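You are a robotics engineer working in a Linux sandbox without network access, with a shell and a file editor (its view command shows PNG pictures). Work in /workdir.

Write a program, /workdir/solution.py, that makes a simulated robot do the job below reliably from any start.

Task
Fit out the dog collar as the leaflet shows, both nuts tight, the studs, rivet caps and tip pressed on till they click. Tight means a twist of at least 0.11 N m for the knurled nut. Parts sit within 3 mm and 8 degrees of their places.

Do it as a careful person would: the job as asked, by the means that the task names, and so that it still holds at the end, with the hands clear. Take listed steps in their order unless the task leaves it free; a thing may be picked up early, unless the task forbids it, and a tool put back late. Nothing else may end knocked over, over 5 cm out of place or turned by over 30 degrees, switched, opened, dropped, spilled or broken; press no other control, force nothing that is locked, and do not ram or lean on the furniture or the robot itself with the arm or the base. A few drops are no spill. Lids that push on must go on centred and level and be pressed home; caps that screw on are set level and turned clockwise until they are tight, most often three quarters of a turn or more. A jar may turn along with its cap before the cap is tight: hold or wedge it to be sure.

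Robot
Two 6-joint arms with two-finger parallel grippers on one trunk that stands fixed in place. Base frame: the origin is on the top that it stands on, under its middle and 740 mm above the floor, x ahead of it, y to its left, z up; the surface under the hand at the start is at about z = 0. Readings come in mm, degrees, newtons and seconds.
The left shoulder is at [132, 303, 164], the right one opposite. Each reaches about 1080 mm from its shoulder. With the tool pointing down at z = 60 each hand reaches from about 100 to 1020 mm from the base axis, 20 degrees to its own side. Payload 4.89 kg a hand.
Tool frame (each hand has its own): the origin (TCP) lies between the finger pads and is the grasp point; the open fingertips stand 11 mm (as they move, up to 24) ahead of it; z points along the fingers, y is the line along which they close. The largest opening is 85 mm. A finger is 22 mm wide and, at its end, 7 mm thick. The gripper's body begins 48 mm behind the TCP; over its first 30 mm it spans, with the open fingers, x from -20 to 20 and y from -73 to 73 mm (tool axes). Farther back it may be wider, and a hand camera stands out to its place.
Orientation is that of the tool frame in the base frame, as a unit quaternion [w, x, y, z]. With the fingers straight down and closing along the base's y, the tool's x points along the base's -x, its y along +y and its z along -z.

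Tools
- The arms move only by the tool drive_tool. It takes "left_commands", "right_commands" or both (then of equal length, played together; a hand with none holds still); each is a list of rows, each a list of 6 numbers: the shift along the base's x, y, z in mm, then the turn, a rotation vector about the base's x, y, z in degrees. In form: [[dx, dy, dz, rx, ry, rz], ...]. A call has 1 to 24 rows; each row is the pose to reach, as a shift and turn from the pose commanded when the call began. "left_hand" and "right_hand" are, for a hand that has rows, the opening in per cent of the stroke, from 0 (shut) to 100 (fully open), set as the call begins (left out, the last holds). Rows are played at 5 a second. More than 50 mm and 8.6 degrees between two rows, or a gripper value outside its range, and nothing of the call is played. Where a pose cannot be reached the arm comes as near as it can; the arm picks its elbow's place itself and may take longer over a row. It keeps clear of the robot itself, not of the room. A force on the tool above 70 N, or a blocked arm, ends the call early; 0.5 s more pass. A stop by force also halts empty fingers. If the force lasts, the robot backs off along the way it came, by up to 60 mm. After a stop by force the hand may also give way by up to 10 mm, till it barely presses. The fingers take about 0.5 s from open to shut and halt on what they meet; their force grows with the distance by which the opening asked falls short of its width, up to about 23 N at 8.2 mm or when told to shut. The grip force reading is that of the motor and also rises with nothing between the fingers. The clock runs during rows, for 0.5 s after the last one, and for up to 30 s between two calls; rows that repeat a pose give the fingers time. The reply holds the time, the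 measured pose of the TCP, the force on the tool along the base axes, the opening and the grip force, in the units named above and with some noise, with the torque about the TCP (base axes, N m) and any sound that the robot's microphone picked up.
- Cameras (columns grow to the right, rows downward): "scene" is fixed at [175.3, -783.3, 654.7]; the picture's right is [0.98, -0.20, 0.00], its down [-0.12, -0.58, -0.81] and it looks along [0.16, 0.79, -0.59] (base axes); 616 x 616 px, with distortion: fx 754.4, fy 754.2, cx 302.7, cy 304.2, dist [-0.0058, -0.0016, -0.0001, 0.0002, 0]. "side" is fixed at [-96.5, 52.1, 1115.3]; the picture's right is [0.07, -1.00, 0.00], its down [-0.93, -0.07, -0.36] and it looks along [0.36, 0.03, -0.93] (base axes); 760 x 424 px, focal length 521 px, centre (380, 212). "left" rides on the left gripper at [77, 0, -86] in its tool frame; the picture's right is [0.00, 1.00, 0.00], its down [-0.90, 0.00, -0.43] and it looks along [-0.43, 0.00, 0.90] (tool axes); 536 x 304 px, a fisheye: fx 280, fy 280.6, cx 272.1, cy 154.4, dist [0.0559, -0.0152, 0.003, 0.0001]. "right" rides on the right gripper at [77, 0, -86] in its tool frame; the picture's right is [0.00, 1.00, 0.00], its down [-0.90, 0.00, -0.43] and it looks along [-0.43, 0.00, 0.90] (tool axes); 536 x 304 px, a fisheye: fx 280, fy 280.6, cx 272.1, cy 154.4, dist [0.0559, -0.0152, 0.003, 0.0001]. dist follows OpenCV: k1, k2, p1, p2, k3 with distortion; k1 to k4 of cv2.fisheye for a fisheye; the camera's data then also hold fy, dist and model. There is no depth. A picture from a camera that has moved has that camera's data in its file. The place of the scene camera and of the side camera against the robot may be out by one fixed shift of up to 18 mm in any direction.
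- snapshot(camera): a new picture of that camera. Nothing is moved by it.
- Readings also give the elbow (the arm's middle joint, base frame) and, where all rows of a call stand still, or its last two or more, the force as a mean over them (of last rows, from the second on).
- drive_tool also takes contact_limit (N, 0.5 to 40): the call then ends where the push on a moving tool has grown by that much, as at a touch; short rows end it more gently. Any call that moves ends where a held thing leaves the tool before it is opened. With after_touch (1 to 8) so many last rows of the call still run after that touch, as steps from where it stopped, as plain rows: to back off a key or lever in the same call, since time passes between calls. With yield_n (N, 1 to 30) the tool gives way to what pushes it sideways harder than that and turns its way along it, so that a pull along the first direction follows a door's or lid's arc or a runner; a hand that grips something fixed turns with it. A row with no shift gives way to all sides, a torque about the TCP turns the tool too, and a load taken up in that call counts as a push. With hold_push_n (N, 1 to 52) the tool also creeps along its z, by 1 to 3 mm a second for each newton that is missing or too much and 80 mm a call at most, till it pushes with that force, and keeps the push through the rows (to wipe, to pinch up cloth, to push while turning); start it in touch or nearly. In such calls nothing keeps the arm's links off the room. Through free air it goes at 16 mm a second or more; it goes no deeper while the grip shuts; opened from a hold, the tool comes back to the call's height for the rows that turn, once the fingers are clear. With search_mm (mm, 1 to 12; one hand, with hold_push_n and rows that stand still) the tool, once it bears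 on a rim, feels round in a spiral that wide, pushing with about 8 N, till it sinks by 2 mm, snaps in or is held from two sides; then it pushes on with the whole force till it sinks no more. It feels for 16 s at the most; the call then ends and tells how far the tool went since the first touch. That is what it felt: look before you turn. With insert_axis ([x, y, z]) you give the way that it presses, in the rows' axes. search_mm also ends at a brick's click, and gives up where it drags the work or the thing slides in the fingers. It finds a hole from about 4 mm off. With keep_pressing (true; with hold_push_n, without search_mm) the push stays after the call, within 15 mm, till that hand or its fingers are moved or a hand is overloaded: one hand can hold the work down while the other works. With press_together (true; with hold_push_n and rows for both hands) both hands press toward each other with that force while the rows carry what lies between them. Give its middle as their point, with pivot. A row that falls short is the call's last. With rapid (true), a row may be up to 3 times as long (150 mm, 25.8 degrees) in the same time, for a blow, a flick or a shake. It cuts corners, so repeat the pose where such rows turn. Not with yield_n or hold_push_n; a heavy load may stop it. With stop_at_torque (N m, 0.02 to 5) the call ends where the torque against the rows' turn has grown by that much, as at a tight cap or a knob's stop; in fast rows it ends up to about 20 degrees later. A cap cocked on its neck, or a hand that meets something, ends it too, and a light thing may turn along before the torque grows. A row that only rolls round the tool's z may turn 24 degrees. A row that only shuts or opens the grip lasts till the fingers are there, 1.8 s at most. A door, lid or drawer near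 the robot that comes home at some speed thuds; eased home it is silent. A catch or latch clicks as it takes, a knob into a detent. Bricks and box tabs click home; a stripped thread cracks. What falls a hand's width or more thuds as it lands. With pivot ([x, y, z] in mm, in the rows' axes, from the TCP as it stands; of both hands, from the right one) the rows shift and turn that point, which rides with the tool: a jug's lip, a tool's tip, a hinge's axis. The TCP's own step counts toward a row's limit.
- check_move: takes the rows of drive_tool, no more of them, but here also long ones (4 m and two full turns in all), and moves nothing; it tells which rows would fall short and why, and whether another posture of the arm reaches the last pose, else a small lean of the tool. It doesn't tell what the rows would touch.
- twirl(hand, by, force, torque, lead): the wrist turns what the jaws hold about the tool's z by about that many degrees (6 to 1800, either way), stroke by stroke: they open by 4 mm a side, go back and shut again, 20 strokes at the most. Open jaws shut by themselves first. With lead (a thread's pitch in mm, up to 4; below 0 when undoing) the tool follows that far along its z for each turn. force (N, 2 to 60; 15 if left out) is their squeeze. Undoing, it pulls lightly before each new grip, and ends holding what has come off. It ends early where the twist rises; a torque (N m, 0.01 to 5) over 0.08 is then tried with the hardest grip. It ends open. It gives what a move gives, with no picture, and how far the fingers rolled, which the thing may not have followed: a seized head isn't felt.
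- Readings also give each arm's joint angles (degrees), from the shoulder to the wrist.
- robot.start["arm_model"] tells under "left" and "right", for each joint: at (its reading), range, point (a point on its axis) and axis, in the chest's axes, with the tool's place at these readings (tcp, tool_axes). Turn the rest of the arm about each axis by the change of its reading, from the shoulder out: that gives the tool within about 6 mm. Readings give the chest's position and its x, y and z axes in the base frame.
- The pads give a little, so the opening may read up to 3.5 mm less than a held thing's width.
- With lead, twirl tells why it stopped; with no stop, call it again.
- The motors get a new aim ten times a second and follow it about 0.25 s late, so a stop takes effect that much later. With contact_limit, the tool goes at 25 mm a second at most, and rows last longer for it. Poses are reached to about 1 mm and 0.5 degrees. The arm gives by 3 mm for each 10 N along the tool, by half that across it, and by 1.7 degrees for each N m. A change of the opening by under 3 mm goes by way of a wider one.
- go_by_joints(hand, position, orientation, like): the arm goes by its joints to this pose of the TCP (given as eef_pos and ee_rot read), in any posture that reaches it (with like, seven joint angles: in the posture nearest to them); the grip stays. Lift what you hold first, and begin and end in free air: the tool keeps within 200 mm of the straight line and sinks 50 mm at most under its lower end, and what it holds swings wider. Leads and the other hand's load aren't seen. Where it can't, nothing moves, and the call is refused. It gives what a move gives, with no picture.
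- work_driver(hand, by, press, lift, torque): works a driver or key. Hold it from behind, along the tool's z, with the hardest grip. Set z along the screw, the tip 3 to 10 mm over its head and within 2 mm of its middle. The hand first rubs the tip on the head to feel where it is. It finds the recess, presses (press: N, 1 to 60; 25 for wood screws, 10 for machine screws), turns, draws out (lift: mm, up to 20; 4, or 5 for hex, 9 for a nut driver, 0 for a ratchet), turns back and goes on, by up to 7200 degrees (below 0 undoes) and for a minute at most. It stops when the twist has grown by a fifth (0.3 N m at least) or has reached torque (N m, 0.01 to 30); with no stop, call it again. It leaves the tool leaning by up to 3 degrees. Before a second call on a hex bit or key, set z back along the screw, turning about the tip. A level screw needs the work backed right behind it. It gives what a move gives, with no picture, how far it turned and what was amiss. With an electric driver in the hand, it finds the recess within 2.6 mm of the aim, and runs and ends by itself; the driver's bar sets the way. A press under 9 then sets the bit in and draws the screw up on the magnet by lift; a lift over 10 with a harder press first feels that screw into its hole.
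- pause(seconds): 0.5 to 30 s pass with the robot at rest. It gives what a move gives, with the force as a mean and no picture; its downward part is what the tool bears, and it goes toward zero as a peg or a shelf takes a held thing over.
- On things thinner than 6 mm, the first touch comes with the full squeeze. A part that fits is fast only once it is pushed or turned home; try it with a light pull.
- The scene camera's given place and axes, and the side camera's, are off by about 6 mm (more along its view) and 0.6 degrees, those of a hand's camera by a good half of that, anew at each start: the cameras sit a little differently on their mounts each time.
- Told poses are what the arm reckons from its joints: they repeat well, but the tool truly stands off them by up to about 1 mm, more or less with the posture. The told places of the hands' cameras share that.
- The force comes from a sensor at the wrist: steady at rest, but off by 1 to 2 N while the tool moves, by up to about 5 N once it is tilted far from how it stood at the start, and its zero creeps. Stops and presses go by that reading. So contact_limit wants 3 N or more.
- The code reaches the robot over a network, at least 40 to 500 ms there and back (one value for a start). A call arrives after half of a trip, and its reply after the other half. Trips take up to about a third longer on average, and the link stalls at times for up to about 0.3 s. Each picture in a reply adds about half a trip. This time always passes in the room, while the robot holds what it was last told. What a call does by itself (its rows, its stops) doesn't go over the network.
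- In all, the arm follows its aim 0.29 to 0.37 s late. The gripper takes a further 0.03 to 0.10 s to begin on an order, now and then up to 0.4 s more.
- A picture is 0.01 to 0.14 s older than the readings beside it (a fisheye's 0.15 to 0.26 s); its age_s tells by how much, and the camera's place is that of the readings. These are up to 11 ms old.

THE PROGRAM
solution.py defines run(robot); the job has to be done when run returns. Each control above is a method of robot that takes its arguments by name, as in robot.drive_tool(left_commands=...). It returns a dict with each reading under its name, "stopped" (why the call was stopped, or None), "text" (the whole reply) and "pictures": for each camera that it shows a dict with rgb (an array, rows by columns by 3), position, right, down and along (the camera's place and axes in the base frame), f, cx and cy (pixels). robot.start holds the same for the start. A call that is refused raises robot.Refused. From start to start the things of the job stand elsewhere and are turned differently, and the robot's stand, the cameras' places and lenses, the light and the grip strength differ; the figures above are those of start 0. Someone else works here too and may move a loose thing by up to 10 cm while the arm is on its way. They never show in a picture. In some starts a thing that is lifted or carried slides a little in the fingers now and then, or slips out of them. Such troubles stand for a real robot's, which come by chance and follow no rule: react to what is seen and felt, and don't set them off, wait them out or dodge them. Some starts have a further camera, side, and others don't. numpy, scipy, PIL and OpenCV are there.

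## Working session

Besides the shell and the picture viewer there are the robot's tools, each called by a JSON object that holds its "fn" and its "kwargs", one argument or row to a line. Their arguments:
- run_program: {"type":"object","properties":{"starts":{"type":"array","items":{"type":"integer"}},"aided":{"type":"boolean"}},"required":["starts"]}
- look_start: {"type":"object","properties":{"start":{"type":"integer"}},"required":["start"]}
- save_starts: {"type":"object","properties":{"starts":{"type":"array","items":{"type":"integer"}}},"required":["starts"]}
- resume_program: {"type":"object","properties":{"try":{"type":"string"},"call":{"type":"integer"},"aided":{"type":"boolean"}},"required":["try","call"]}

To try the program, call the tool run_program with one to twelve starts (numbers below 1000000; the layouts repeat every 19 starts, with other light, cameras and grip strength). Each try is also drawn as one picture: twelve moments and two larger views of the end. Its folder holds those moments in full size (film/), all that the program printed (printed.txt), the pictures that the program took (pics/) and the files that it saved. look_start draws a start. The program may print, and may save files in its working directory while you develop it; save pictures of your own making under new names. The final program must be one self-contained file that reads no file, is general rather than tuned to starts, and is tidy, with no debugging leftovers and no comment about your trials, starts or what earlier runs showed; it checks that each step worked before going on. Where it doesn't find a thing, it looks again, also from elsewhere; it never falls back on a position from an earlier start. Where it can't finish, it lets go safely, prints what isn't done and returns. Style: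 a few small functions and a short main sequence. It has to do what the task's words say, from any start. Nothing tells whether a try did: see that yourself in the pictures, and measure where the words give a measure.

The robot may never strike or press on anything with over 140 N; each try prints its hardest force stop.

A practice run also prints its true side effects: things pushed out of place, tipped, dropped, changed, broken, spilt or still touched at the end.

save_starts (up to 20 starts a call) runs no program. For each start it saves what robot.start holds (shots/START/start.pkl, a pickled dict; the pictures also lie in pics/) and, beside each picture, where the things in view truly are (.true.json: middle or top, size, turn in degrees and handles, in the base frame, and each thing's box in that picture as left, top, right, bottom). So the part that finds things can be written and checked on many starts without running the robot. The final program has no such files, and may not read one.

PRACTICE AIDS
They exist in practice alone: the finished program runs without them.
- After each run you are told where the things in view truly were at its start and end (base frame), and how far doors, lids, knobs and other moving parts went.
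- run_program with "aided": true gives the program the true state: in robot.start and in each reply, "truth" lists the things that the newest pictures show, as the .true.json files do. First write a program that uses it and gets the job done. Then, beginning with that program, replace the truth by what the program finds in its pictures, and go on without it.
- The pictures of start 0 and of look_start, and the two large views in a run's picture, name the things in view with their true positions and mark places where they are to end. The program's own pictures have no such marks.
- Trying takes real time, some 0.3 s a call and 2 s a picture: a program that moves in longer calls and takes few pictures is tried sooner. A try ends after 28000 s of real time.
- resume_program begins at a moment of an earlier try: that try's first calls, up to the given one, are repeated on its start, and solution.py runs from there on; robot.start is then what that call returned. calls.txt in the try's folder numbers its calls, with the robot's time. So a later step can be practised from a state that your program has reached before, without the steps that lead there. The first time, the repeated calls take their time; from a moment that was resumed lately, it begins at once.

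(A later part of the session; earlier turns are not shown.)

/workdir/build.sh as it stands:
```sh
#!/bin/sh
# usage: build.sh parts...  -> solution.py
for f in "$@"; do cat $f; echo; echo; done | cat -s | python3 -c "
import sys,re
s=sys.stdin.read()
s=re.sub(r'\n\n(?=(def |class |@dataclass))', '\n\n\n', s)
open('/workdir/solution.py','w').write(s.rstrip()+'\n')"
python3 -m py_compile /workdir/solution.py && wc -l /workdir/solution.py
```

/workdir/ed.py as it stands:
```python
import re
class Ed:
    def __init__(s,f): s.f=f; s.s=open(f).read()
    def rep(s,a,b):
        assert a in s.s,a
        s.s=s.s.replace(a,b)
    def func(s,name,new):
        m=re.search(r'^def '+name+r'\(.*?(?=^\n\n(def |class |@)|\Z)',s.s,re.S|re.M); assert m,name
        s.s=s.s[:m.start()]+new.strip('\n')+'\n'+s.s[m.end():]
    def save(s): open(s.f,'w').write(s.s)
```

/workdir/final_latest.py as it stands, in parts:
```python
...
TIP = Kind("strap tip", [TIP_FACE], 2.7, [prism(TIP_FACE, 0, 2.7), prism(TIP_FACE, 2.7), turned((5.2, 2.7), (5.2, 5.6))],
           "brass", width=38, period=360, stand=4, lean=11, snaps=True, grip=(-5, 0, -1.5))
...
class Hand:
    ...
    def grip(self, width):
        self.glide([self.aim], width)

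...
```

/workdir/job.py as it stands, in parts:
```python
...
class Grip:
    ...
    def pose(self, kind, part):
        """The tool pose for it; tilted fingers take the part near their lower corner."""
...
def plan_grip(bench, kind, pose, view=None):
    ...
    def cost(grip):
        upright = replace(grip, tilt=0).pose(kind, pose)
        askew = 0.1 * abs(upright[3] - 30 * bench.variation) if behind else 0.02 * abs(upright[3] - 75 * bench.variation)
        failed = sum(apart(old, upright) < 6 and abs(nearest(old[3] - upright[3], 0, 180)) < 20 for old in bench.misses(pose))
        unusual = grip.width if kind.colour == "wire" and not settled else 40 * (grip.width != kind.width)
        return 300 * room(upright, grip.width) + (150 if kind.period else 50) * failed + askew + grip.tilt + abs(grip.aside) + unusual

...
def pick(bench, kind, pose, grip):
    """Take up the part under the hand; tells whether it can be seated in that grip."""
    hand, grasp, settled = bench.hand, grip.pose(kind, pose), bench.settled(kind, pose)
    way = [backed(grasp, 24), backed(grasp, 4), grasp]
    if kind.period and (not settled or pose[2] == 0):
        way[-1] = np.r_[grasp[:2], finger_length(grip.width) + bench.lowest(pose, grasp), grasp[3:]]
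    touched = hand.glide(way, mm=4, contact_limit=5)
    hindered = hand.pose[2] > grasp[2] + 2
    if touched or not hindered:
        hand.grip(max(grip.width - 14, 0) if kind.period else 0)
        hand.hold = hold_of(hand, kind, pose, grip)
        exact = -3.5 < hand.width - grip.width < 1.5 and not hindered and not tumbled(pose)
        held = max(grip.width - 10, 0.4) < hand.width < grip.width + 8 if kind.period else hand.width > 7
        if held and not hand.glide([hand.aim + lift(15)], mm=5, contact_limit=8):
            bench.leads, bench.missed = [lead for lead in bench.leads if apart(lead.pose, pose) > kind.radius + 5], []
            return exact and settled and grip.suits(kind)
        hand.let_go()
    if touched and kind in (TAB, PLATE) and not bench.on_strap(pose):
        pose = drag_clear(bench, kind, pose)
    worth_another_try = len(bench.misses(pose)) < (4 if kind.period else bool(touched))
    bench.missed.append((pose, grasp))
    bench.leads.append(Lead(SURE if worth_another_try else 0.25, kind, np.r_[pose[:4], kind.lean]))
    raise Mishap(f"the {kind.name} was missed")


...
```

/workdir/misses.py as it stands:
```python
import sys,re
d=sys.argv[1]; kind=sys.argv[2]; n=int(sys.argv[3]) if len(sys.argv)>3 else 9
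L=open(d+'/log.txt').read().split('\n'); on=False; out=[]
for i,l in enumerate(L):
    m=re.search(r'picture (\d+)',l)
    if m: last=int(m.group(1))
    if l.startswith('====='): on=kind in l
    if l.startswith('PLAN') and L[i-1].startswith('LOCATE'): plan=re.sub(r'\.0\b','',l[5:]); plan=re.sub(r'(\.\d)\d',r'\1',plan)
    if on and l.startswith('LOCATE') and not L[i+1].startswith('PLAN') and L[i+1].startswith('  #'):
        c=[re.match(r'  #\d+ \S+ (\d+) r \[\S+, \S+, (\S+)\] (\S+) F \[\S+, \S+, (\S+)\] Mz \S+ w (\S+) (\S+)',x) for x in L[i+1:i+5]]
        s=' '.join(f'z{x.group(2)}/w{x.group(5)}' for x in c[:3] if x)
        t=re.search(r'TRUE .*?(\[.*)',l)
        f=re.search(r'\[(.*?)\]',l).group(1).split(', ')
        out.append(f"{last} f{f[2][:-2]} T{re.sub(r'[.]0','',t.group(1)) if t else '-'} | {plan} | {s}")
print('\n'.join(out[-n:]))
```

View /workdir/v/a.png

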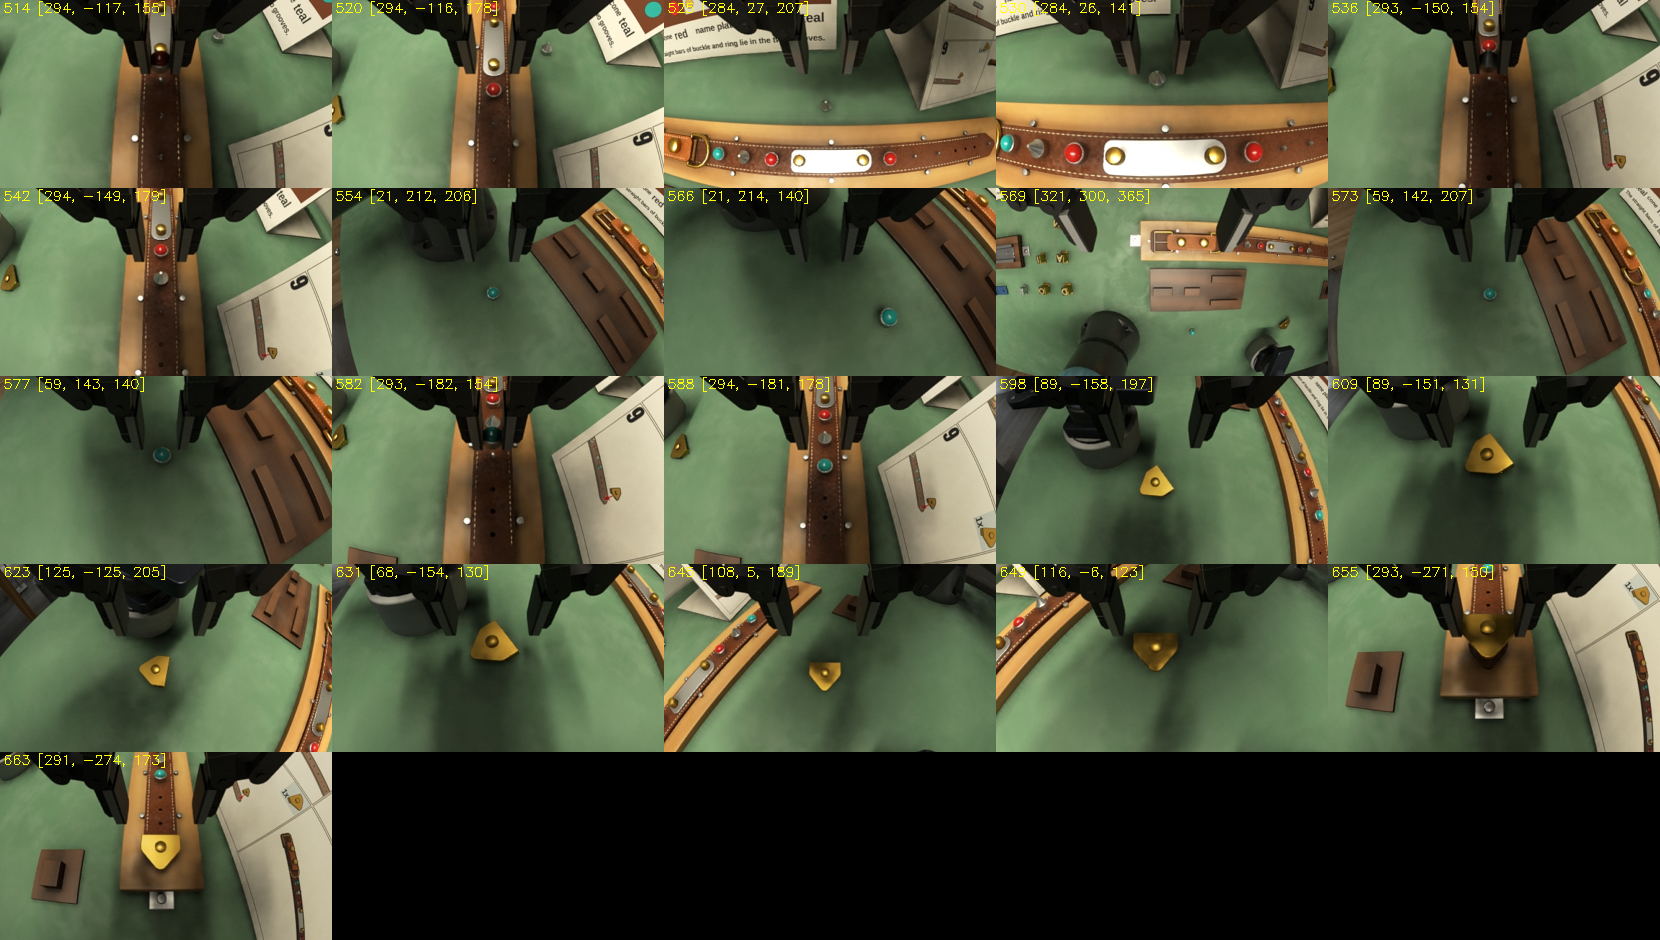

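```bash
cd /workdir && echo 'STEPS = STEPS[-1:]' > only.py && ./build.sh vision.py motion.py job.py only.py debug.py
```

```text
1232 /workdir/solution.py
```

{"fn": "run_program", "kwargs": {
  "starts": [252,5,24,43],
  "aided": true
}}

```text
start 252: the program ran to its end; ended at 208 s after 111 calls; force stops 0; side effects: none; picture: runs/033_start252/film.png
truly, at the start (base frame, mm): buckle middle [187.0, 289.0, 16.0], turned -90.0 degrees; lead ring middle [187.0, 225.0, 16.0], turned -90.0 degrees; cover tab middle [215.0, 147.0, 16.0], turned -90.0 degrees; name plate middle [159.0, 147.0, 15.0], turned -90.0 degrees; knurled nut middle [105.0, 259.0, 5.0], turned -9.0 degrees; rivet cap middle [214.0, -50.0, 5.0], turned -87.0 degrees; knurled nut middle [164.0, -65.0, 5.0], turned -146.0 degrees; rivet cap middle [26.0, -94.0, 5.0], turned -34.0 degrees; stone stud middle [99.0, 221.0, 7.0], turned 52.0 degrees; cone stud middle [35.0, 99.0, 9.0], turned 36.0 degrees; stone stud middle [385.0, 131.0, 7.0], turned -50.0 degrees; stone stud middle [108.0, 34.0, 7.0], turned 95.0 degrees; cone stud middle [361.0, 26.0, 9.0], turned -122.0 degrees; stone stud middle [59.0, 279.0, 7.0], turned -106.0 degrees; strap tip middle [76.0, -66.0, 5.0], turned -143.0 degrees; letter n type middle [340.0, 510.0, 13.0], turned -94.0 degrees
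truly, at the end (base frame, mm): buckle middle [187.0, 289.0, 16.0], turned -90.0 degrees; lead ring middle [187.0, 225.0, 16.0], turned -90.0 degrees; cover tab middle [215.0, 147.0, 16.0], turned -90.0 degrees; name plate middle [159.0, 147.0, 15.0], turned -90.0 degrees; knurled nut middle [105.0, 259.0, 5.0], turned -9.0 degrees; rivet cap middle [214.0, -50.0, 5.0], turned -87.0 degrees; knurled nut middle [164.0, -65.0, 5.0], turned -146.0 degrees; rivet cap middle [26.0, -94.0, 5.0], turned -34.0 degrees; stone stud middle [99.0, 221.0, 7.0], turned 52.0 degrees; cone stud middle [35.0, 99.0, 9.0], turned 36.0 degrees; stone stud middle [385.0, 131.0, 7.0], turned -50.0 degrees; stone stud middle [108.0, 34.0, 7.0], turned 95.0 degrees; cone stud middle [361.0, 26.0, 9.0], turned -122.0 degrees; stone stud middle [59.0, 279.0, 7.0], turned -106.0 degrees; strap tip middle [296.0, -205.0, 18.0], turned -90.0 degrees; collar strap middle [295.0, 47.0, 22.0], turned -90.0 degrees
real 178 from 07:28:22

start 5: the program ran to its end; ended at 180 s after 111 calls; force stops 0; side effects: none; picture: runs/033_start5/film.png
truly, at the start (base frame, mm): buckle middle [186.0, 289.0, 16.0], turned -90.0 degrees; lead ring middle [187.0, 225.0, 16.0], turned -90.0 degrees; cover tab middle [215.0, 147.0, 16.0], turned -90.0 degrees; name plate middle [159.0, 147.0, 15.0], turned -90.0 degrees; knurled nut middle [105.0, 259.0, 5.0], turned -8.0 degrees; rivet cap middle [214.0, -50.0, 5.0], turned -87.0 degrees; knurled nut middle [164.0, -65.0, 5.0], turned -146.0 degrees; rivet cap middle [26.0, -94.0, 5.0], turned -34.0 degrees; stone stud middle [99.0, 221.0, 7.0], turned 52.0 degrees; cone stud middle [35.0, 99.0, 9.0], turned 36.0 degrees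; stone stud middle [385.0, 131.0, 7.0], turned -50.0 degrees; stone stud middle [108.0, 34.0, 7.0], turned 95.0 degrees; cone stud middle [361.0, 26.0, 9.0], turned -122.0 degrees; stone stud middle [59.0, 279.0, 7.0], turned -106.0 degrees; strap tip middle [76.0, -66.0, 5.0], turned -143.0 degrees; pattern card middle [506.0, 193.0, 76.0], turned -88.0 degrees
truly, at the end (base frame, mm): buckle middle [186.0, 289.0, 16.0], turned -90.0 degrees; lead ring middle [187.0, 225.0, 16.0], turned -90.0 degrees; cover tab middle [215.0, 147.0, 16.0], turned -90.0 degrees; name plate middle [159.0, 147.0, 15.0], turned -90.0 degrees; knurled nut middle [105.0, 259.0, 5.0], turned -8.0 degrees; rivet cap middle [214.0, -50.0, 5.0], turned -87.0 degrees; knurled nut middle [164.0, -65.0, 5.0], turned -146.0 degrees; rivet cap middle [26.0, -94.0, 5.0], turned -34.0 degrees; stone stud middle [99.0, 221.0, 7.0], turned 52.0 degrees; cone stud middle [35.0, 99.0, 9.0], turned 36.0 degrees; stone stud middle [385.0, 131.0, 7.0], turned -50.0 degrees; stone stud middle [108.0, 34.0, 7.0], turned 95.0 degrees; cone stud middle [361.0, 26.0, 9.0], turned -122.0 degrees; stone stud middle [59.0, 279.0, 7.0], turned -106.0 degrees; strap tip middle [295.0, -203.0, 19.0], turned -90.0 degrees; collar strap middle [295.0, 48.0, 22.0], turned -90.0 degrees
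real 170 from 07:28:22

start 24: the program ran to its end; ended at 168 s after 97 calls; force stops 0; side effects: none; picture: runs/033_start24/film.png
truly, at the start (base frame, mm): buckle middle [187.0, 289.0, 16.0], turned -90.0 degrees; lead ring middle [187.0, 225.0, 16.0], turned -90.0 degrees; cover tab middle [215.0, 147.0, 16.0], turned -90.0 degrees; name plate middle [159.0, 147.0, 15.0], turned -90.0 degrees; knurled nut middle [105.0, 259.0, 5.0], turned -9.0 degrees; rivet cap middle [214.0, -50.0, 5.0], turned -87.0 degrees; knurled nut middle [164.0, -65.0, 5.0], turned -146.0 degrees; cone stud middle [35.0, 99.0, 9.0], turned 36.0 degrees; stone stud middle [385.0, 131.0, 7.0], turned -50.0 degrees; stone stud middle [108.0, 34.0, 7.0], turned 95.0 degrees; cone stud middle [361.0, 26.0, 9.0], turned -122.0 degrees; stone stud middle [59.0, 279.0, 7.0], turned -106.0 degrees; strap tip middle [76.0, -66.0, 5.0], turned -143.0 degrees; pattern card middle [494.0, 620.0, 76.0], turned -90.0 degrees; letter n type middle [340.0, 510.0, 13.0], turned -94.0 degrees; pattern card middle [506.0, 193.0, 76.0], turned -88.0 degrees
truly, at the end (base frame, mm): buckle middle [187.0, 289.0, 16.0], turned -90.0 degrees; lead ring middle [187.0, 225.0, 16.0], turned -90.0 degrees; cover tab middle [215.0, 147.0, 16.0], turned -90.0 degrees; name plate middle [159.0, 147.0, 15.0], turned -90.0 degrees; knurled nut middle [105.0, 259.0, 5.0], turned -9.0 degrees; rivet cap middle [214.0, -50.0, 5.0], turned -87.0 degrees; knurled nut middle [164.0, -65.0, 5.0], turned -146.0 degrees; rivet cap middle [26.0, -94.0, 5.0], turned -34.0 degrees; stone stud middle [99.0, 221.0, 7.0], turned 52.0 degrees; cone stud middle [35.0, 99.0, 9.0], turned 36.0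 degrees; stone stud middle [385.0, 131.0, 7.0], turned -50.0 degrees; stone stud middle [108.0, 34.0, 7.0], turned 95.0 degrees; cone stud middle [361.0, 26.0, 9.0], turned -122.0 degrees; stone stud middle [59.0, 279.0, 7.0], turned -106.0 degrees; strap tip middle [295.0, -204.0, 19.0], turned -90.0 degrees; collar strap middle [295.0, 48.0, 22.0], turned -90.0 degrees
real 156 from 07:28:22

start 43: the program ran to its end; ended at 529 s after 315 calls; force stops 0; side effects: none; picture: runs/033_start43/film.png
truly, at the start (base frame, mm): buckle middle [187.0, 289.0, 16.0], turned -90.0 degrees; lead ring middle [187.0, 225.0, 16.0], turned -90.0 degrees; cover tab middle [215.0, 147.0, 16.0], turned -90.0 degrees; name plate middle [159.0, 147.0, 15.0], turned -90.0 degrees; knurled nut middle [105.0, 259.0, 5.0], turned -9.0 degrees; rivet cap middle [214.0, -50.0, 5.0], turned -87.0 degrees; knurled nut middle [164.0, -65.0, 5.0], turned -146.0 degrees; rivet cap middle [26.0, -94.0, 5.0], turned -34.0 degrees; stone stud middle [99.0, 221.0, 7.0], turned 52.0 degrees; cone stud middle [35.0, 99.0, 9.0], turned 36.0 degrees; stone stud middle [385.0, 131.0, 7.0], turned -50.0 degrees; stone stud middle [108.0, 34.0, 7.0], turned 95.0 degrees; cone stud middle [361.0, 26.0, 9.0], turned -122.0 degrees; stone stud middle [59.0, 279.0, 7.0], turned -106.0 degrees; strap tip middle [76.0, -66.0, 5.0], turned -143.0 degrees; pattern card middle [494.0, 620.0, 76.0], turned -90.0 degrees
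truly, at the end (base frame, mm): buckle middle [187.0, 289.0, 16.0], turned -90.0 degrees; lead ring middle [187.0, 225.0, 16.0], turned -90.0 degrees; cover tab middle [215.0, 147.0, 16.0], turned -90.0 degrees; name plate middle [159.0, 147.0, 15.0], turned -90.0 degrees; knurled nut middle [105.0, 259.0, 5.0], turned -9.0 degrees; rivet cap middle [214.0, -50.0, 5.0], turned -87.0 degrees; knurled nut middle [164.0, -65.0, 5.0], turned -146.0 degrees; rivet cap middle [26.0, -94.0, 5.0], turned -34.0 degrees; stone stud middle [99.0, 221.0, 7.0], turned 52.0 degrees; cone stud middle [35.0, 99.0, 9.0], turned 36.0 degrees; stone stud middle [385.0, 131.0, 7.0], turned -50.0 degrees; stone stud middle [108.0, 34.0, 7.0], turned 95.0 degrees; cone stud middle [361.0, 26.0, 9.0], turned -122.0 degrees; stone stud middle [59.0, 279.0, 7.0], turned -106.0 degrees; strap tip middle [207.0, -152.0, 6.0], turned -174.0 degrees; collar strap middle [295.0, 47.0, 22.0], turned -90.0 degrees
Stopped: the part slipped out of the fingers. Not fitted: strap tip
real 434 from 07:28:23
```

```bash
cd /workdir && for s in 252 43; do echo == $s; sed -n '/===== strap tip/,$p' runs/033_start$s/log.txt | grep -v "picture\|^AGAIN" | cut -c1-150 | head -$([ $s = 43 ] && echo 130 || echo 32); done
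```

```text
== 252
===== strap tip 250
  #31 82.9 1 r [293.1, 201.4, 72.1] 90 F [-0.1, 0.5, -0.3] Mz -0.01 w 47.3 0.1 
PLAN [81.34, -65.31, 24.81, 95.69, -5.5] w42 a0 t0 cost 41.91
  #39 89.0 14 r [82.6, -75.0, 119.3] 96 F [-0.4, 0.3, -0.4] Mz 0.0 w 47.3 0.1 
FLOORS 0.0 {0: 0.95, 5: 0.46, 13: 0.45}
LOCATE strap tip 0.95 [79.07, -63.46, 4.0, 216.97, 11.0] TRUE strap tip [76.0, -66.0, 5.0] yaw -143.0 tilt 11 [-4.0, 14.0]
PLAN [80.35, -64.81, 24.81, 96.97, -5.5] w42 a0 t0 cost 41.94
  #48 94.4 2 r [81.4, -74.3, 119.0] 97 F [0.2, 0.4, -0.6] Mz -0.01 w 51.3 0.0 
  #49 98.4 15 r [80.6, -67.5, 53.0] 97 F [-0.1, 0.4, 0.1] Mz 0.01 w 51.3 0.1 
LOCATE strap tip 0.76 [79.23, -63.8, 4.0, 217.12, 11.0] TRUE strap tip [76.0, -66.0, 5.0] yaw -143.0 tilt 11 [-4.0, 14.0]
  #51 101.8 9 r [80.6, -64.9, 24.9] 97 F [-0.4, 0.8, 0.1] Mz 0.0 w 51.3 0.0 
  #52 103.2 1 r [81.4, -64.3, 27.7] 97 F [1.1, 0.5, 7.5] Mz 0.02 w 29.3 4.3 
  #53 105.4 1 r [81.2, -64.3, 28.5] 97 F [0.4, 0.2, -0.3] Mz -0.01 w 51.6 0.1 
  #54 107.3 5 r [80.9, -67.1, 46.3] 97 F [-0.2, 0.3, -0.8] Mz 0.01 w 51.6 0.1 
MISHAP the strap tip was missed
===== strap tip 250
  #55 108.8 1 r [81.0, -67.0, 46.3] 97 F [-0.1, 0.2, -0.3] Mz 0.02 w 47.6 0.1 
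PLAN [80.24, -63.04, 24.91, 127.12, 0.0] w42 a0 t0 cost 41.04
  #63 113.6 7 r [79.6, -63.1, 120.4] 127 F [-0.2, -0.3, -0.2] Mz -0.01 w 47.6 0.2 
FLOORS 0.0 {0: 0.93, 5: 0.46, 13: 0.42}
LOCATE strap tip 0.91 [75.96, -64.46, 4.0, 209.55, 11.0] TRUE strap tip [73.0, -66.0, 5.0] yaw -150.0 tilt 11 [-4.0, 14.0]
PLAN [77.07, -63.84, 24.91, 119.55, 0.0] w42 a0 t0 cost 40.89
  #71 118.8 3 r [76.8, -64.4, 120.5] 120 F [0.0, 0.5, -0.4] Mz 0.01 w 51.6 0.1 
  #72 122.8 15 r [77.4, -63.5, 53.2] 120 F [-0.3, 0.4, 0.3] Mz 0.01 w 51.6 0.0 
LOCATE strap tip 0.77 [75.87, -64.2, 4.0, 209.55, 11.0] TRUE strap tip [73.0, -66.0, 5.0] yaw -150.0 tilt 11 [-4.0, 14.0]
  #74 126.5 11 r [77.4, -63.2, 20.4] 120 F [-0.4, 0.4, 0.7] Mz 0.01 w 51.6 0.1 stopped in row 11 (right hand): the force on the tool changed by as muc
  #75 128.2 1 r [77.5, -63.0, 23.0] 120 F [-1.0, -1.5, 9.1] Mz 0.01 w 35.1 28.1 
  #76 130.0 4 r [77.4, -63.4, 35.1] 120 F [-0.2, -0.1, -0.7] Mz -0.01 w 35.1 28.0 
ROOM 44.0 [162.0, -118.0, 4.0, 90.0, 11.0]
PLAN [162.0, -118.86, 25.76, 90.0, 11.0] w38 a0.0 t0 cost 0.3
  #79 136.5 24 r [162.2, -119.4, 72.1] 0 F [0.7, 0.8, -0.2] Mz 0.02 w 35.1 28.0 
  #80 137.8 2 r [161.7, -119.6, 45.2] 0 F [0.1, 0.5, -0.2] Mz 0.02 w 35.1 27.7 
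== 43
===== strap tip 250
  #31 72.6 1 r [293.5, 199.5, 72.3] 90 F [-0.3, 0.1, -0.3] Mz 0.01 w 47.2 0.0 
PLAN [82.69, -67.1, 24.81, 100.63, -5.5] w42 a0 t0 cost 42.01
  #39 76.4 14 r [84.2, -76.3, 119.2] 100 F [-0.3, -0.3, 0.3] Mz 0.01 w 47.2 0.0 
FLOORS 0.0 {0: 0.93, 5: 0.46, 13: 0.45}
LOCATE strap tip 0.94 [78.66, -63.63, 4.0, 217.36, 11.0] TRUE strap tip [76.0, -66.0, 5.0] yaw -143.0 tilt 11 [-4.0, 14.0]
PLAN [79.94, -64.97, 24.81, 97.36, -5.5] w42 a0 t0 cost 41.95
  #48 78.8 2 r [81.2, -73.8, 119.0] 97 F [-0.2, -0.4, -0.2] Mz 0.03 w 51.2 0.1 
  #49 82.5 15 r [80.2, -68.3, 52.9] 97 F [-0.4, 0.0, 0.4] Mz 0.01 w 51.2 0.1 
LOCATE strap tip 0.72 [78.91, -64.1, 4.0, 217.31, 11.0] TRUE strap tip [76.0, -66.0, 5.0] yaw -143.0 tilt 11 [-4.0, 14.0]
  #51 85.2 9 r [79.7, -65.6, 24.8] 97 F [-0.3, -0.4, 0.2] Mz 0.0 w 51.2 0.0 
  #52 86.3 1 r [79.7, -65.6, 24.8] 97 F [-0.2, 0.1, 0.2] Mz 0.0 w 28.4 0.0 
  #53 87.5 1 r [79.7, -65.6, 24.8] 97 F [-0.5, 0.1, 0.1] Mz -0.01 w 51.2 0.0 
  #54 89.2 5 r [80.4, -67.9, 46.6] 97 F [-0.5, 0.0, -0.7] Mz 0.01 w 51.2 0.0 
MISHAP the strap tip was missed
===== strap tip 250
  #55 90.3 1 r [80.4, -67.9, 46.6] 97 F [-0.5, 0.0, -0.7] Mz 0.0 w 47.2 0.0 
PLAN [79.92, -63.34, 24.91, 127.31, 0.0] w42 a0 t0 cost 41.05
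  #63 92.8 7 r [80.2, -63.5, 120.3] 127 F [-0.5, 0.1, -0.5] Mz -0.01 w 47.2 0.1 
FLOORS 0.0 {0: 0.92, 5: 0.46, 13: 0.45}
LOCATE strap tip 0.59 [71.31, -65.52, 4.0, 351.49, 11.0] TRUE strap tip [76.0, -67.0, 6.0] yaw -10.0 tilt 180 [0.0, 12.0]
PLAN [71.43, -65.53, 26.14, -8.51, 26.0] w38 a0.0 t15 cost 16.67
  #66 98.6 21 r [112.4, -71.0, 112.1] -5 F [-0.8, -0.3, -1.0] Mz 0.01 w 47.2 0.0 
  #67 102.4 15 r [83.7, -66.9, 51.5] -5 F [0.0, -0.3, -0.1] Mz 0.03 w 47.2 0.0 
LOCATE strap tip 0.47 [72.14, -65.01, 4.0, 349.19, 11.0] TRUE strap tip [76.0, -67.0, 6.0] yaw -10.0 tilt 180 [0.0, 12.0]
  #69 105.1 11 r [73.0, -65.1, 24.2] -8 F [-0.3, 0.0, 0.7] Mz 0.05 w 47.2 0.0 stopped in row 10 (right hand): the force on the tool changed by as much
  #70 107.1 1 r [73.5, -65.1, 25.2] -8 F [-0.6, -0.2, 3.2] Mz 0.01 w 38.0 37.3 
  #71 108.6 4 r [73.0, -65.2, 39.0] -8 F [-0.3, -0.4, -1.5] Mz 0.02 w 38.0 37.6 
ROOM 44.0 [162.0, -118.0, 4.0, 0.0, 11.0]
PLAN [161.14, -118.0, 25.76, 0.0, 11.0] w38 a0.0 t0 cost 1.5
  #74 111.7 11 r [163.4, -118.1, 47.1] 3 F [-0.1, -0.3, -0.9] Mz 0.02 w 38.0 37.6 
  #75 116.1 24 r [163.7, -118.2, 25.2] 3 F [-0.8, -0.6, 0.4] Mz 0.03 w 38.0 37.8 stopped in row 19 (right hand): the force on the tool changed by as m
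LOWERED 3 [0.31, -0.2, 0.0, 0.11, 0.01] False
  #76 117.2 1 r [163.7, -118.2, 25.2] 3 F [-0.5, -0.4, -0.5] Mz 0.01 w 47.2 0.1 
  #77 119.0 5 r [173.1, -118.7, 45.2] 3 F [-0.1, -0.2, -1.0] Mz 0.03 w 47.2 0.0 
  #78 119.9 1 r [173.1, -118.7, 45.2] 3 F [0.0, -0.1, -1.0] Mz 0.03 w 47.2 0.1 
PLAN [161.14, -118.0, 25.76, 0.0, 11.0] w38 a0.0 t0 cost 1.5
  #80 121.7 5 r [179.3, -118.1, 119.4] 0 F [-0.5, 0.0, -0.6] Mz 0.01 w 47.2 0.0 
FLOORS 0.0 {0: 0.59, 5: 0.29, 13: 0.29}
LOCATE strap tip 0.54 [162.26, -119.47, 4.0, -0.92, 11.0] TRUE strap tip [167.0, -118.0, 6.0] yaw 0.0 tilt 180 [0.0, 12.0]
PLAN [161.4, -119.46, 25.76, -0.92, 11.0] w38 a0.0 t0 cost 1.48
  #83 123.5 2 r [179.7, -119.6, 119.7] 0 F [-0.4, -0.1, -0.8] Mz 0.02 w 47.2 0.2 
  #84 127.2 15 r [166.9, -119.1, 52.7] 0 F [-0.1, 0.2, -0.3] Mz 0.03 w 47.2 0.1 
LOCATE strap tip 0.5 [162.76, -118.53, 4.0, -0.47, 11.0] TRUE strap tip [167.0, -118.0, 6.0] yaw 0.0 tilt 180 [0.0, 12.0]
  #86 129.7 8 r [161.9, -118.7, 25.4] 0 F [-0.3, -0.3, -0.6] Mz 0.0 w 47.2 0.1 
  #87 130.8 1 r [161.9, -118.7, 25.4] 0 F [-0.2, -0.1, -0.1] Mz 0.02 w 38.0 38.9 
  #88 132.4 4 r [161.7, -118.5, 40.7] 0 F [-0.6, -0.3, -1.3] Mz 0.0 w 38.0 39.1 
  #89 136.9 19 r [294.7, -195.2, 63.3] -90 F [-0.1, -0.1, -0.1] Mz 0.02 w 38.0 38.8 
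HELD strap tip fit 0.53 [-0.78, -0.4, -0.0] -5.33 [0.53, 0.42, 0.3, 0.19] [294.52, -200.93, 42.56, -89.97, 0.0] TRUE strap tip [295.0, -204.0, 45.0] y
MISHAP the strap tip has slid in the fingers
===== strap tip 250
ROOM 44.0 [210.0, -152.0, 4.0, 0.0, 11.0]
PLAN [209.14, -152.0, 25.76, 0.0, 11.0] w38 a0.0 t0 cost 1.5
  #93 141.8 18 r [208.9, -152.1, 46.9] 0 F [-0.4, 0.1, -0.2] Mz 0.03 w 38.0 39.1 
  #94 146.2 24 r [209.4, -151.7, 25.4] 1 F [0.0, 0.2, 0.1] Mz 0.01 w 38.0 38.8 stopped in row 20 (right hand): the force on the tool changed by as muc
LOWERED 3 [0.31, 0.3, 0.0, 0.22, 0.25] False
  #95 147.4 1 r [209.4, -151.7, 25.3] 1 F [0.0, -0.1, -0.2] Mz 0.02 w 47.2 0.1 
  #96 149.1 5 r [213.0, -151.9, 47.5] 1 F [-0.3, 0.0, -0.9] Mz -0.02 w 47.2 0.1 
  #97 150.0 1 r [213.1, -151.8, 47.4] 1 F [-0.4, 0.1, -0.7] Mz -0.02 w 47.2 0.0 
PLAN [209.14, -152.0, 25.76, 0.0, 11.0] w38 a0.0 t0 cost 1.5
  #99 151.6 4 r [227.0, -152.1, 119.3] 1 F [-0.5, 0.0, -0.8] Mz -0.01 w 47.2 0.0 
FLOORS 0.0 {0: 0.76, 5: 0.38, 13: 0.36}
LOCATE strap tip 0.55 [210.6, -152.2, 4.0, -0.03, 11.0] TRUE strap tip [214.0, -152.0, 6.0] yaw 0.0 tilt 180 [0.0, 12.0]
PLAN [209.74, -152.2, 25.76, -0.03, 11.0] w38 a0.0 t0 cost 1.5
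  #102 153.4 2 r [228.1, -151.9, 119.1] 1 F [-0.9, -0.3, -0.5] Mz 0.0 w 47.2 0.1 
  #103 157.2 15 r [215.5, -152.4, 52.9] 1 F [-0.4, -0.6, 0.2] Mz -0.01 w 47.2 0.1 
LOCATE strap tip 0.4 [210.27, -152.45, 4.0, -1.74, 11.0] TRUE strap tip [214.0, -152.0, 6.0] yaw 0.0 tilt 180 [0.0, 12.0]
  #105 159.8 9 r [209.2, -152.8, 25.9] -1 F [-0.1, -0.3, -0.1] Mz 0.02 w 47.2 0.0 
  #106 160.9 1 r [209.2, -152.9, 26.0] -1 F [-0.5, -0.6, 0.3] Mz 0.01 w 38.4 38.8 
  #107 162.5 4 r [209.5, -152.8, 40.9] -1 F [-0.5, -0.1, -1.0] Mz -0.01 w 38.4 39.0 
  #108 166.8 18 r [294.4, -194.6, 62.8] -90 F [-0.6, -0.1, 0.0] Mz 0.0 w 38.4 39.1 
HELD strap tip fit 0.48 [-0.44, -0.1, -0.0] -5.66 [0.48, 0.19, 0.41, 0.16] [294.18, -200.57, 41.71, -89.97, 0.0] TRUE strap tip [295.0, -204.0, 44.0] 
MISHAP the strap tip has slid in the fingers
===== strap tip 250
ROOM 44.0 [210.0, -152.0, 4.0, 0.0, 11.0]
PLAN [209.14, -152.0, 25.76, 0.0, 11.0] w38 a0.0 t0 cost 1.5
  #112 171.6 18 r [208.5, -152.4, 47.4] 1 F [0.0, -0.2, -0.4] Mz 0.02 w 38.4 38.6 
  #113 176.1 24 r [209.1, -152.1, 26.1] 1 F [-0.3, 0.0, -0.2] Mz 0.01 w 38.4 39.1 stopped in row 20 (right hand): the force on the tool changed by as 
LOWERED 3 [0.25, -0.1, 0.1, 0.22, 0.25] False
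  #114 177.9 1 r [209.1, -152.1, 26.0] 1 F [-0.3, -0.4, -0.4] Mz 0.0 w 47.2 0.1 
  #115 179.6 5 r [212.9, -151.8, 47.9] 1 F [-0.2, -0.4, -0.6] Mz -0.02 w 47.2 0.1 
  #116 180.5 1 r [212.9, -151.8, 47.8] 1 F [-0.4, -0.5, -0.8] Mz -0.01 w 47.2 0.1 
PLAN [209.14, -152.0, 25.76, 0.0, 11.0] w38 a0.0 t0 cost 0.0
  #118 182.1 4 r [226.8, -152.6, 118.9] 1 F [-0.5, -0.1, -0.9] Mz -0.02 w 47.2 0.1 
FLOORS 0.0 {0: 0.77, 5: 0.38, 13: 0.37}
LOCATE strap tip 0.52 [210.73, -152.88, 4.0, 4.65, 11.0] TRUE strap tip [214.0, -152.0, 6.0] yaw 2.0 tilt 180 [0.0, 12.0]
PLAN [209.87, -152.95, 25.76, 4.65, 11.0] w38 a0.0 t0 cost 0.09
  #121 183.9 2 r [228.4, -151.4, 118.7] 5 F [-0.7, -0.1, -0.8] Mz 0.01 w 47.2 0.1 
  #122 187.7 15 r [215.3, -152.4, 52.9] 5 F [-0.6, 0.0, -0.1] Mz 0.02 w 47.2 0.1 
LOCATE strap tip 0.43 [210.48, -152.7, 4.0, -1.11, 11.0] TRUE strap tip [214.0, -152.0, 6.0] yaw 2.0 tilt 180 [0.0, 12.0]
  #124 190.2 8 r [209.6, -152.7, 25.7] 0 F [-0.4, 0.1, 0.0] Mz 0.0 w 47.2 0.1 
  #125 191.3 1 r [209.6, -152.7, 25.8] 0 F [-0.6, -0.5, 0.1] Mz 0.01 w 38.4 38.0 
  #126 192.8 4 r [209.6, -152.8, 40.6] 0 F [-0.3, -0.3, -1.0] Mz -0.01 w 38.4 39.2 
  #127 197.1 18 r [294.4, -194.6, 62.9] -90 F [-0.7, -0.2, -0.2] Mz 0.01 w 38.4 39.1 
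HELD strap tip fit 0.4 [-0.29, -0.31, 0.0] -5.02 [0.4, 0.19, 0.44, 0.17] [294.55, -200.57, 42.17, -89.97, 0.0] TRUE strap tip [295.0, -204.0, 45.0] ya
MISHAP the strap tip has slid in the fingers
===== strap tip 250
ROOM 44.0 [210.0, -152.0, 4.0, 0.0, 11.0]
PLAN [209.14, -152.0, 25.76, 0.0, 11.0] w38 a0.0 t0 cost 0.0
  #131 200.4 18 r [258.0, -165.0, 71.8] -28 F [-0.5, -0.5, -0.4] Mz -0.03 w 24.4 0.1 stopped in row 13 (right hand): the held thing left the tool; the
MISHAP the part slipped out of the fingers
DROPPED strap tip [258.0, -165.0, 71.8] [272.0, -189.0, 18.0] tilt 177 uv [239.0, -23.0]
===== strap tip 250
  #133 203.8 10 r [320.1, -110.2, 250.0] 5 F [-0.3, -0.7, -1.3] Mz 0.0 w 85.2 0.0 
  #135 208.1 8 r [330.1, -310.2, 250.3] -2 F [-0.4, -0.2, -1.3] Mz 0.03 w 85.2 0.0 
  #137 212.4 10 r [389.7, -150.6, 250.1] 0 F [-0.5, -0.3, -0.6] Mz 0.01 w 85.2 0.1 
  #139 217.9 13 r [320.3, 99.7, 250.0] 7 F [-0.7, -0.5, -1.3] Mz 0.01 w 85.2 0.0 
  #141 223.6 16 r [389.4, -399.9, 250.0] -1 F [-1.1, 0.0, -0.1] Mz 0.0 w 85.2 0.1 
  #143 229.6 17 r [390.0, 99.8, 250.2] -1 F [-0.8, -0.5, -0.3] Mz 0.01 w 85.2 0.0 
  #145 235.9 18 r [329.8, -520.1, 250.1] -8 F [-0.7, 0.0, -1.2] Mz 0.05 w 85.2 0.1 
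  #147 242.8 22 r [320.1, 300.0, 250.3] 8 F [0.1, -0.7, -1.3] Mz -0.02 w 85.2 0.1 
  #149 248.0 11 r [390.0, 330.0, 249.6] 0 F [-0.7, -0.2, -0.3] Mz -0.02 w 85.2 0.1 
  #151 251.0 1 r [389.9, 330.0, 249.7] 0 F [-0.9, -0.3, -0.4] Mz -0.01 w 47.2 0.0 
PLAN [269.49, -186.5, 38.76, -63.13, 11.0] w38 a0.0 t0 cost 0.24
  #153 255.6 19 r [277.7, -202.9, 132.0] -63 F [-0.8, 0.0, -0.1] Mz 0.0 w 47.2 0.0 
FLOORS 13.0 {13: 0.23, 19: 0.23}
LOCATE strap tip 0.51 [270.27, -186.13, 17.0, 296.46, 11.0] TRUE strap tip [272.0, -189.0, 18.0] yaw -62.0 tilt 177 [11.0, 25.0]
PLAN [269.89, -185.35, 38.76, -63.54, 11.0] w38 a0.0 t0 cost 75.44
  #156 257.4 2 r [278.2, -201.5, 131.9] -64 F [-0.6, -0.4, -0.3] Mz 0.02 w 47.2 0.0 
  #157 261.1 15 r [272.1, -189.6, 66.6] -64 F [-0.1, -0.5, -0.1] Mz 0.02 w 47.2 0.0 
LOCATE strap tip 0.48 [269.55, -185.63, 17.0, 298.21, 11.0] TRUE strap tip [272.0, -189.0, 18.0] yaw -62.0 tilt 177 [11.0, 25.0]
  #159 263.8 15 r [269.5, -185.6, 40.1] -62 F [-1.5, -0.9, 1.8] Mz -0.02 w 47.2 0.0 stopped in row 10 (right hand): the force on the tool changed by a
  #160 265.0 1 r [270.2, -185.4, 41.7] -62 F [-0.4, -0.2, 4.0] Mz -0.01 w 38.0 38.5 
  #161 266.5 4 r [270.1, -185.4, 55.2] -62 F [-0.5, -0.4, -0.9] Mz 0.0 w 38.0 39.2 
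ROOM 44.0 [210.0, -152.0, 4.0, 0.0, 11.0]
PLAN [209.14, -152.0, 25.76, 0.0, 11.0] w38 a0.0 t0 cost 1.5
  #164 269.9 13 r [209.6, -152.8, 50.7] 0 F [-0.2, -0.2, -0.5] Mz 0.0 w 38.0 38.8 
  #165 274.4 24 r [210.0, -152.4, 29.7] 0 F [-0.6, -0.4, 0.1] Mz 0.02 w 38.0 38.8 stopped in row 19 (right hand): the force on the tool changed by as 
LOWERED 3 [-0.12, -0.4, 1.0, -0.7, -0.09] False
  #166 275.5 1 r [210.0, -152.4, 29.7] 0 F [-0.8, -0.5, -0.2] Mz 0.01 w 46.8 0.0 
```

```bash
cd /workdir && python3 - <<'E'
from ed import Ed
e=Ed('job.py')
e.rep('''else 40 * (grip.width != kind.width)''','''else (60 if kind.period else 40) * (grip.width != kind.width)''')
e.rep('''    if kind.period and (not settled or pose[2] == 0):''','''    if kind.period and (not settled or pose[2] == 0 or kind is TIP and grip.width != kind.width):''')
e.save()
E
grep -h -A1 "^LOCATE strap tip" runs/02[4-9]*/log.txt runs/03[01]*/log.txt | grep -c "w42"; for d in runs/02[89]* runs/03[01]_*; do python3 misses.py $d "strap tip" 30 | grep w42 | sed "s|^|${d:5} |" | cut -c1-175; done; grep -h "PLAN" runs/026*/log.txt runs/022*/log.txt| grep "w38 \|38.0 " | grep -v " t0" | head
```

```text
41
028_start198 65 f4 T[238, -175, 12] yaw -86 tilt 19 [-1, 24] | [236.1, -165.8, 24.9, 8.6, -0] w42 a0 t0 cost 41.8 | z25.1/w51.1 z25.2/w35.5 z39.6/w35.5
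028_start198 71 f4 T[248, -184, 12] yaw -93 tilt 19 [-1, 24] | [239, -178.4, 24.9, -7.5, -0] w42 a-9 t0 cost 55.5 | z25.2/w51.1 z25.4/w35.3 z39.6/w35.3
028_start203 148 f9 T- | [165.8, 285.6, 30.7, -5.1, 11] w38 a0 t0 cost 125.5 | z28.3/w47.1 z28.9/w42.1 z43.6/w42.1
028_start208 349 f4 T[241, -133, 9] yaw -108 tilt 31 [-9, 28] | [232.7, -127.6, 24.8, 11.2, -5.5] w42 a-9 t0 cost 49.2 | z25.0/w51.3 z27.3/w28.9
028_start208 353 f4 T[235, -129, 5] yaw -86 tilt 11 [-4, 14] | [234.8, -123.1, 24.9, 3.8, -0] w42 a0 t0 cost 41.5 | z25.0/w51.3 z26.9/w27.2 z25.0/w51.7
028_start208 355 f4 T[235, -128, 5] yaw -85 tilt 11 [-4, 14] | [225.9, -122.4, 24.9, 4.5, -0] w42 a-9 t0 cost 49.0 | z22.6/w51.7 z23.3/w35.7 z37.6/w35.7
030_start222 376 f4 T[173, -66, 5] yaw 8 tilt 11 [-4, 14] | [170.6, -75.5, 24.9, 100.2, 0] w42 a-9 t0 cost 49.7 | z24.4/w50.8 z26.5/w30.4 z27.5/w50.8
030_start222 378 f4 T[171, -66, 5] yaw 10 tilt 11 [-4, 14] | [166.6, -65.0, 24.8, 69.4, 5.5] w42 a0 t0 cost 47.2 | z21.8/w50.8 z23.7/w41.6 z37.2/w41.6
030_start222 388 f4 T[249, -150, 13] yaw -65 tilt 19 [0, 26] | [239.5, -146.0, 24.8, -8.6, 5.5] w42 a-9 t0 cost 50.6 | z25.5/w51.2 z25.9/w30.8 z24.7/w50.8
030_start222 393 f4 T[255, -150, 14] yaw -74 tilt 20 [0, 27] | [244.4, -148.5, 24.9, 12.1, -0] w42 a-9 t0 cost 101.9 | z33.1/w50.8 z35.1/w35.6 z47.7/w35.6
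031_start246 99 f4 T[242, -135, 9] yaw -111 tilt 31 [-9, 28] | [233.5, -128.8, 24.8, 11.1, -5.5] w42 a-9 t0 cost 50.4 | z25.2/w51.3 z25.4/w41.2 z39.8/w41.2
031_start246 105 f4 T[241, -79, 9] yaw -118 tilt 31 [-9, 28] | [234.0, -72.0, 24.8, 3.1, -5.5] w42 a-9 t0 cost 50.5 | z24.8/w51.3 z25.0/w41.2 z39.6/w41.2
PLAN [155.07, -229.12, 27.53, -19.07, 24.0] w38 a0 t35 cost 35.38
PLAN [154.34, -229.82, 27.53, -18.27, 24.0] w38 a0 t35 cost 35.37
PLAN [191.64, -172.0, 26.48, 0.0, 4.0] w38 a0 t15 cost 15.0
PLAN [115.84, -286.88, 27.16, 76.67, 34.0] w38 a0 t45 cost 46.53
PLAN [115.34, -286.49, 27.16, 74.17, 34.0] w38 a0 t45 cost 46.48Traceback (most recent call last):
  File "/workdir/misses.py", line 3, in <module>
    L=open(d+'/log.txt').read().split('\n'); on=False; out=[]
      ~~~~^^^^^^^^^^^^^^
FileNotFoundError: [Errno 2] No such file or directory: 'runs/029_start0/log.txt'
```

```bash
cd /workdir && ./build.sh vision.py motion.py job.py debug.py
```

```text
1230 /workdir/solution.py
```

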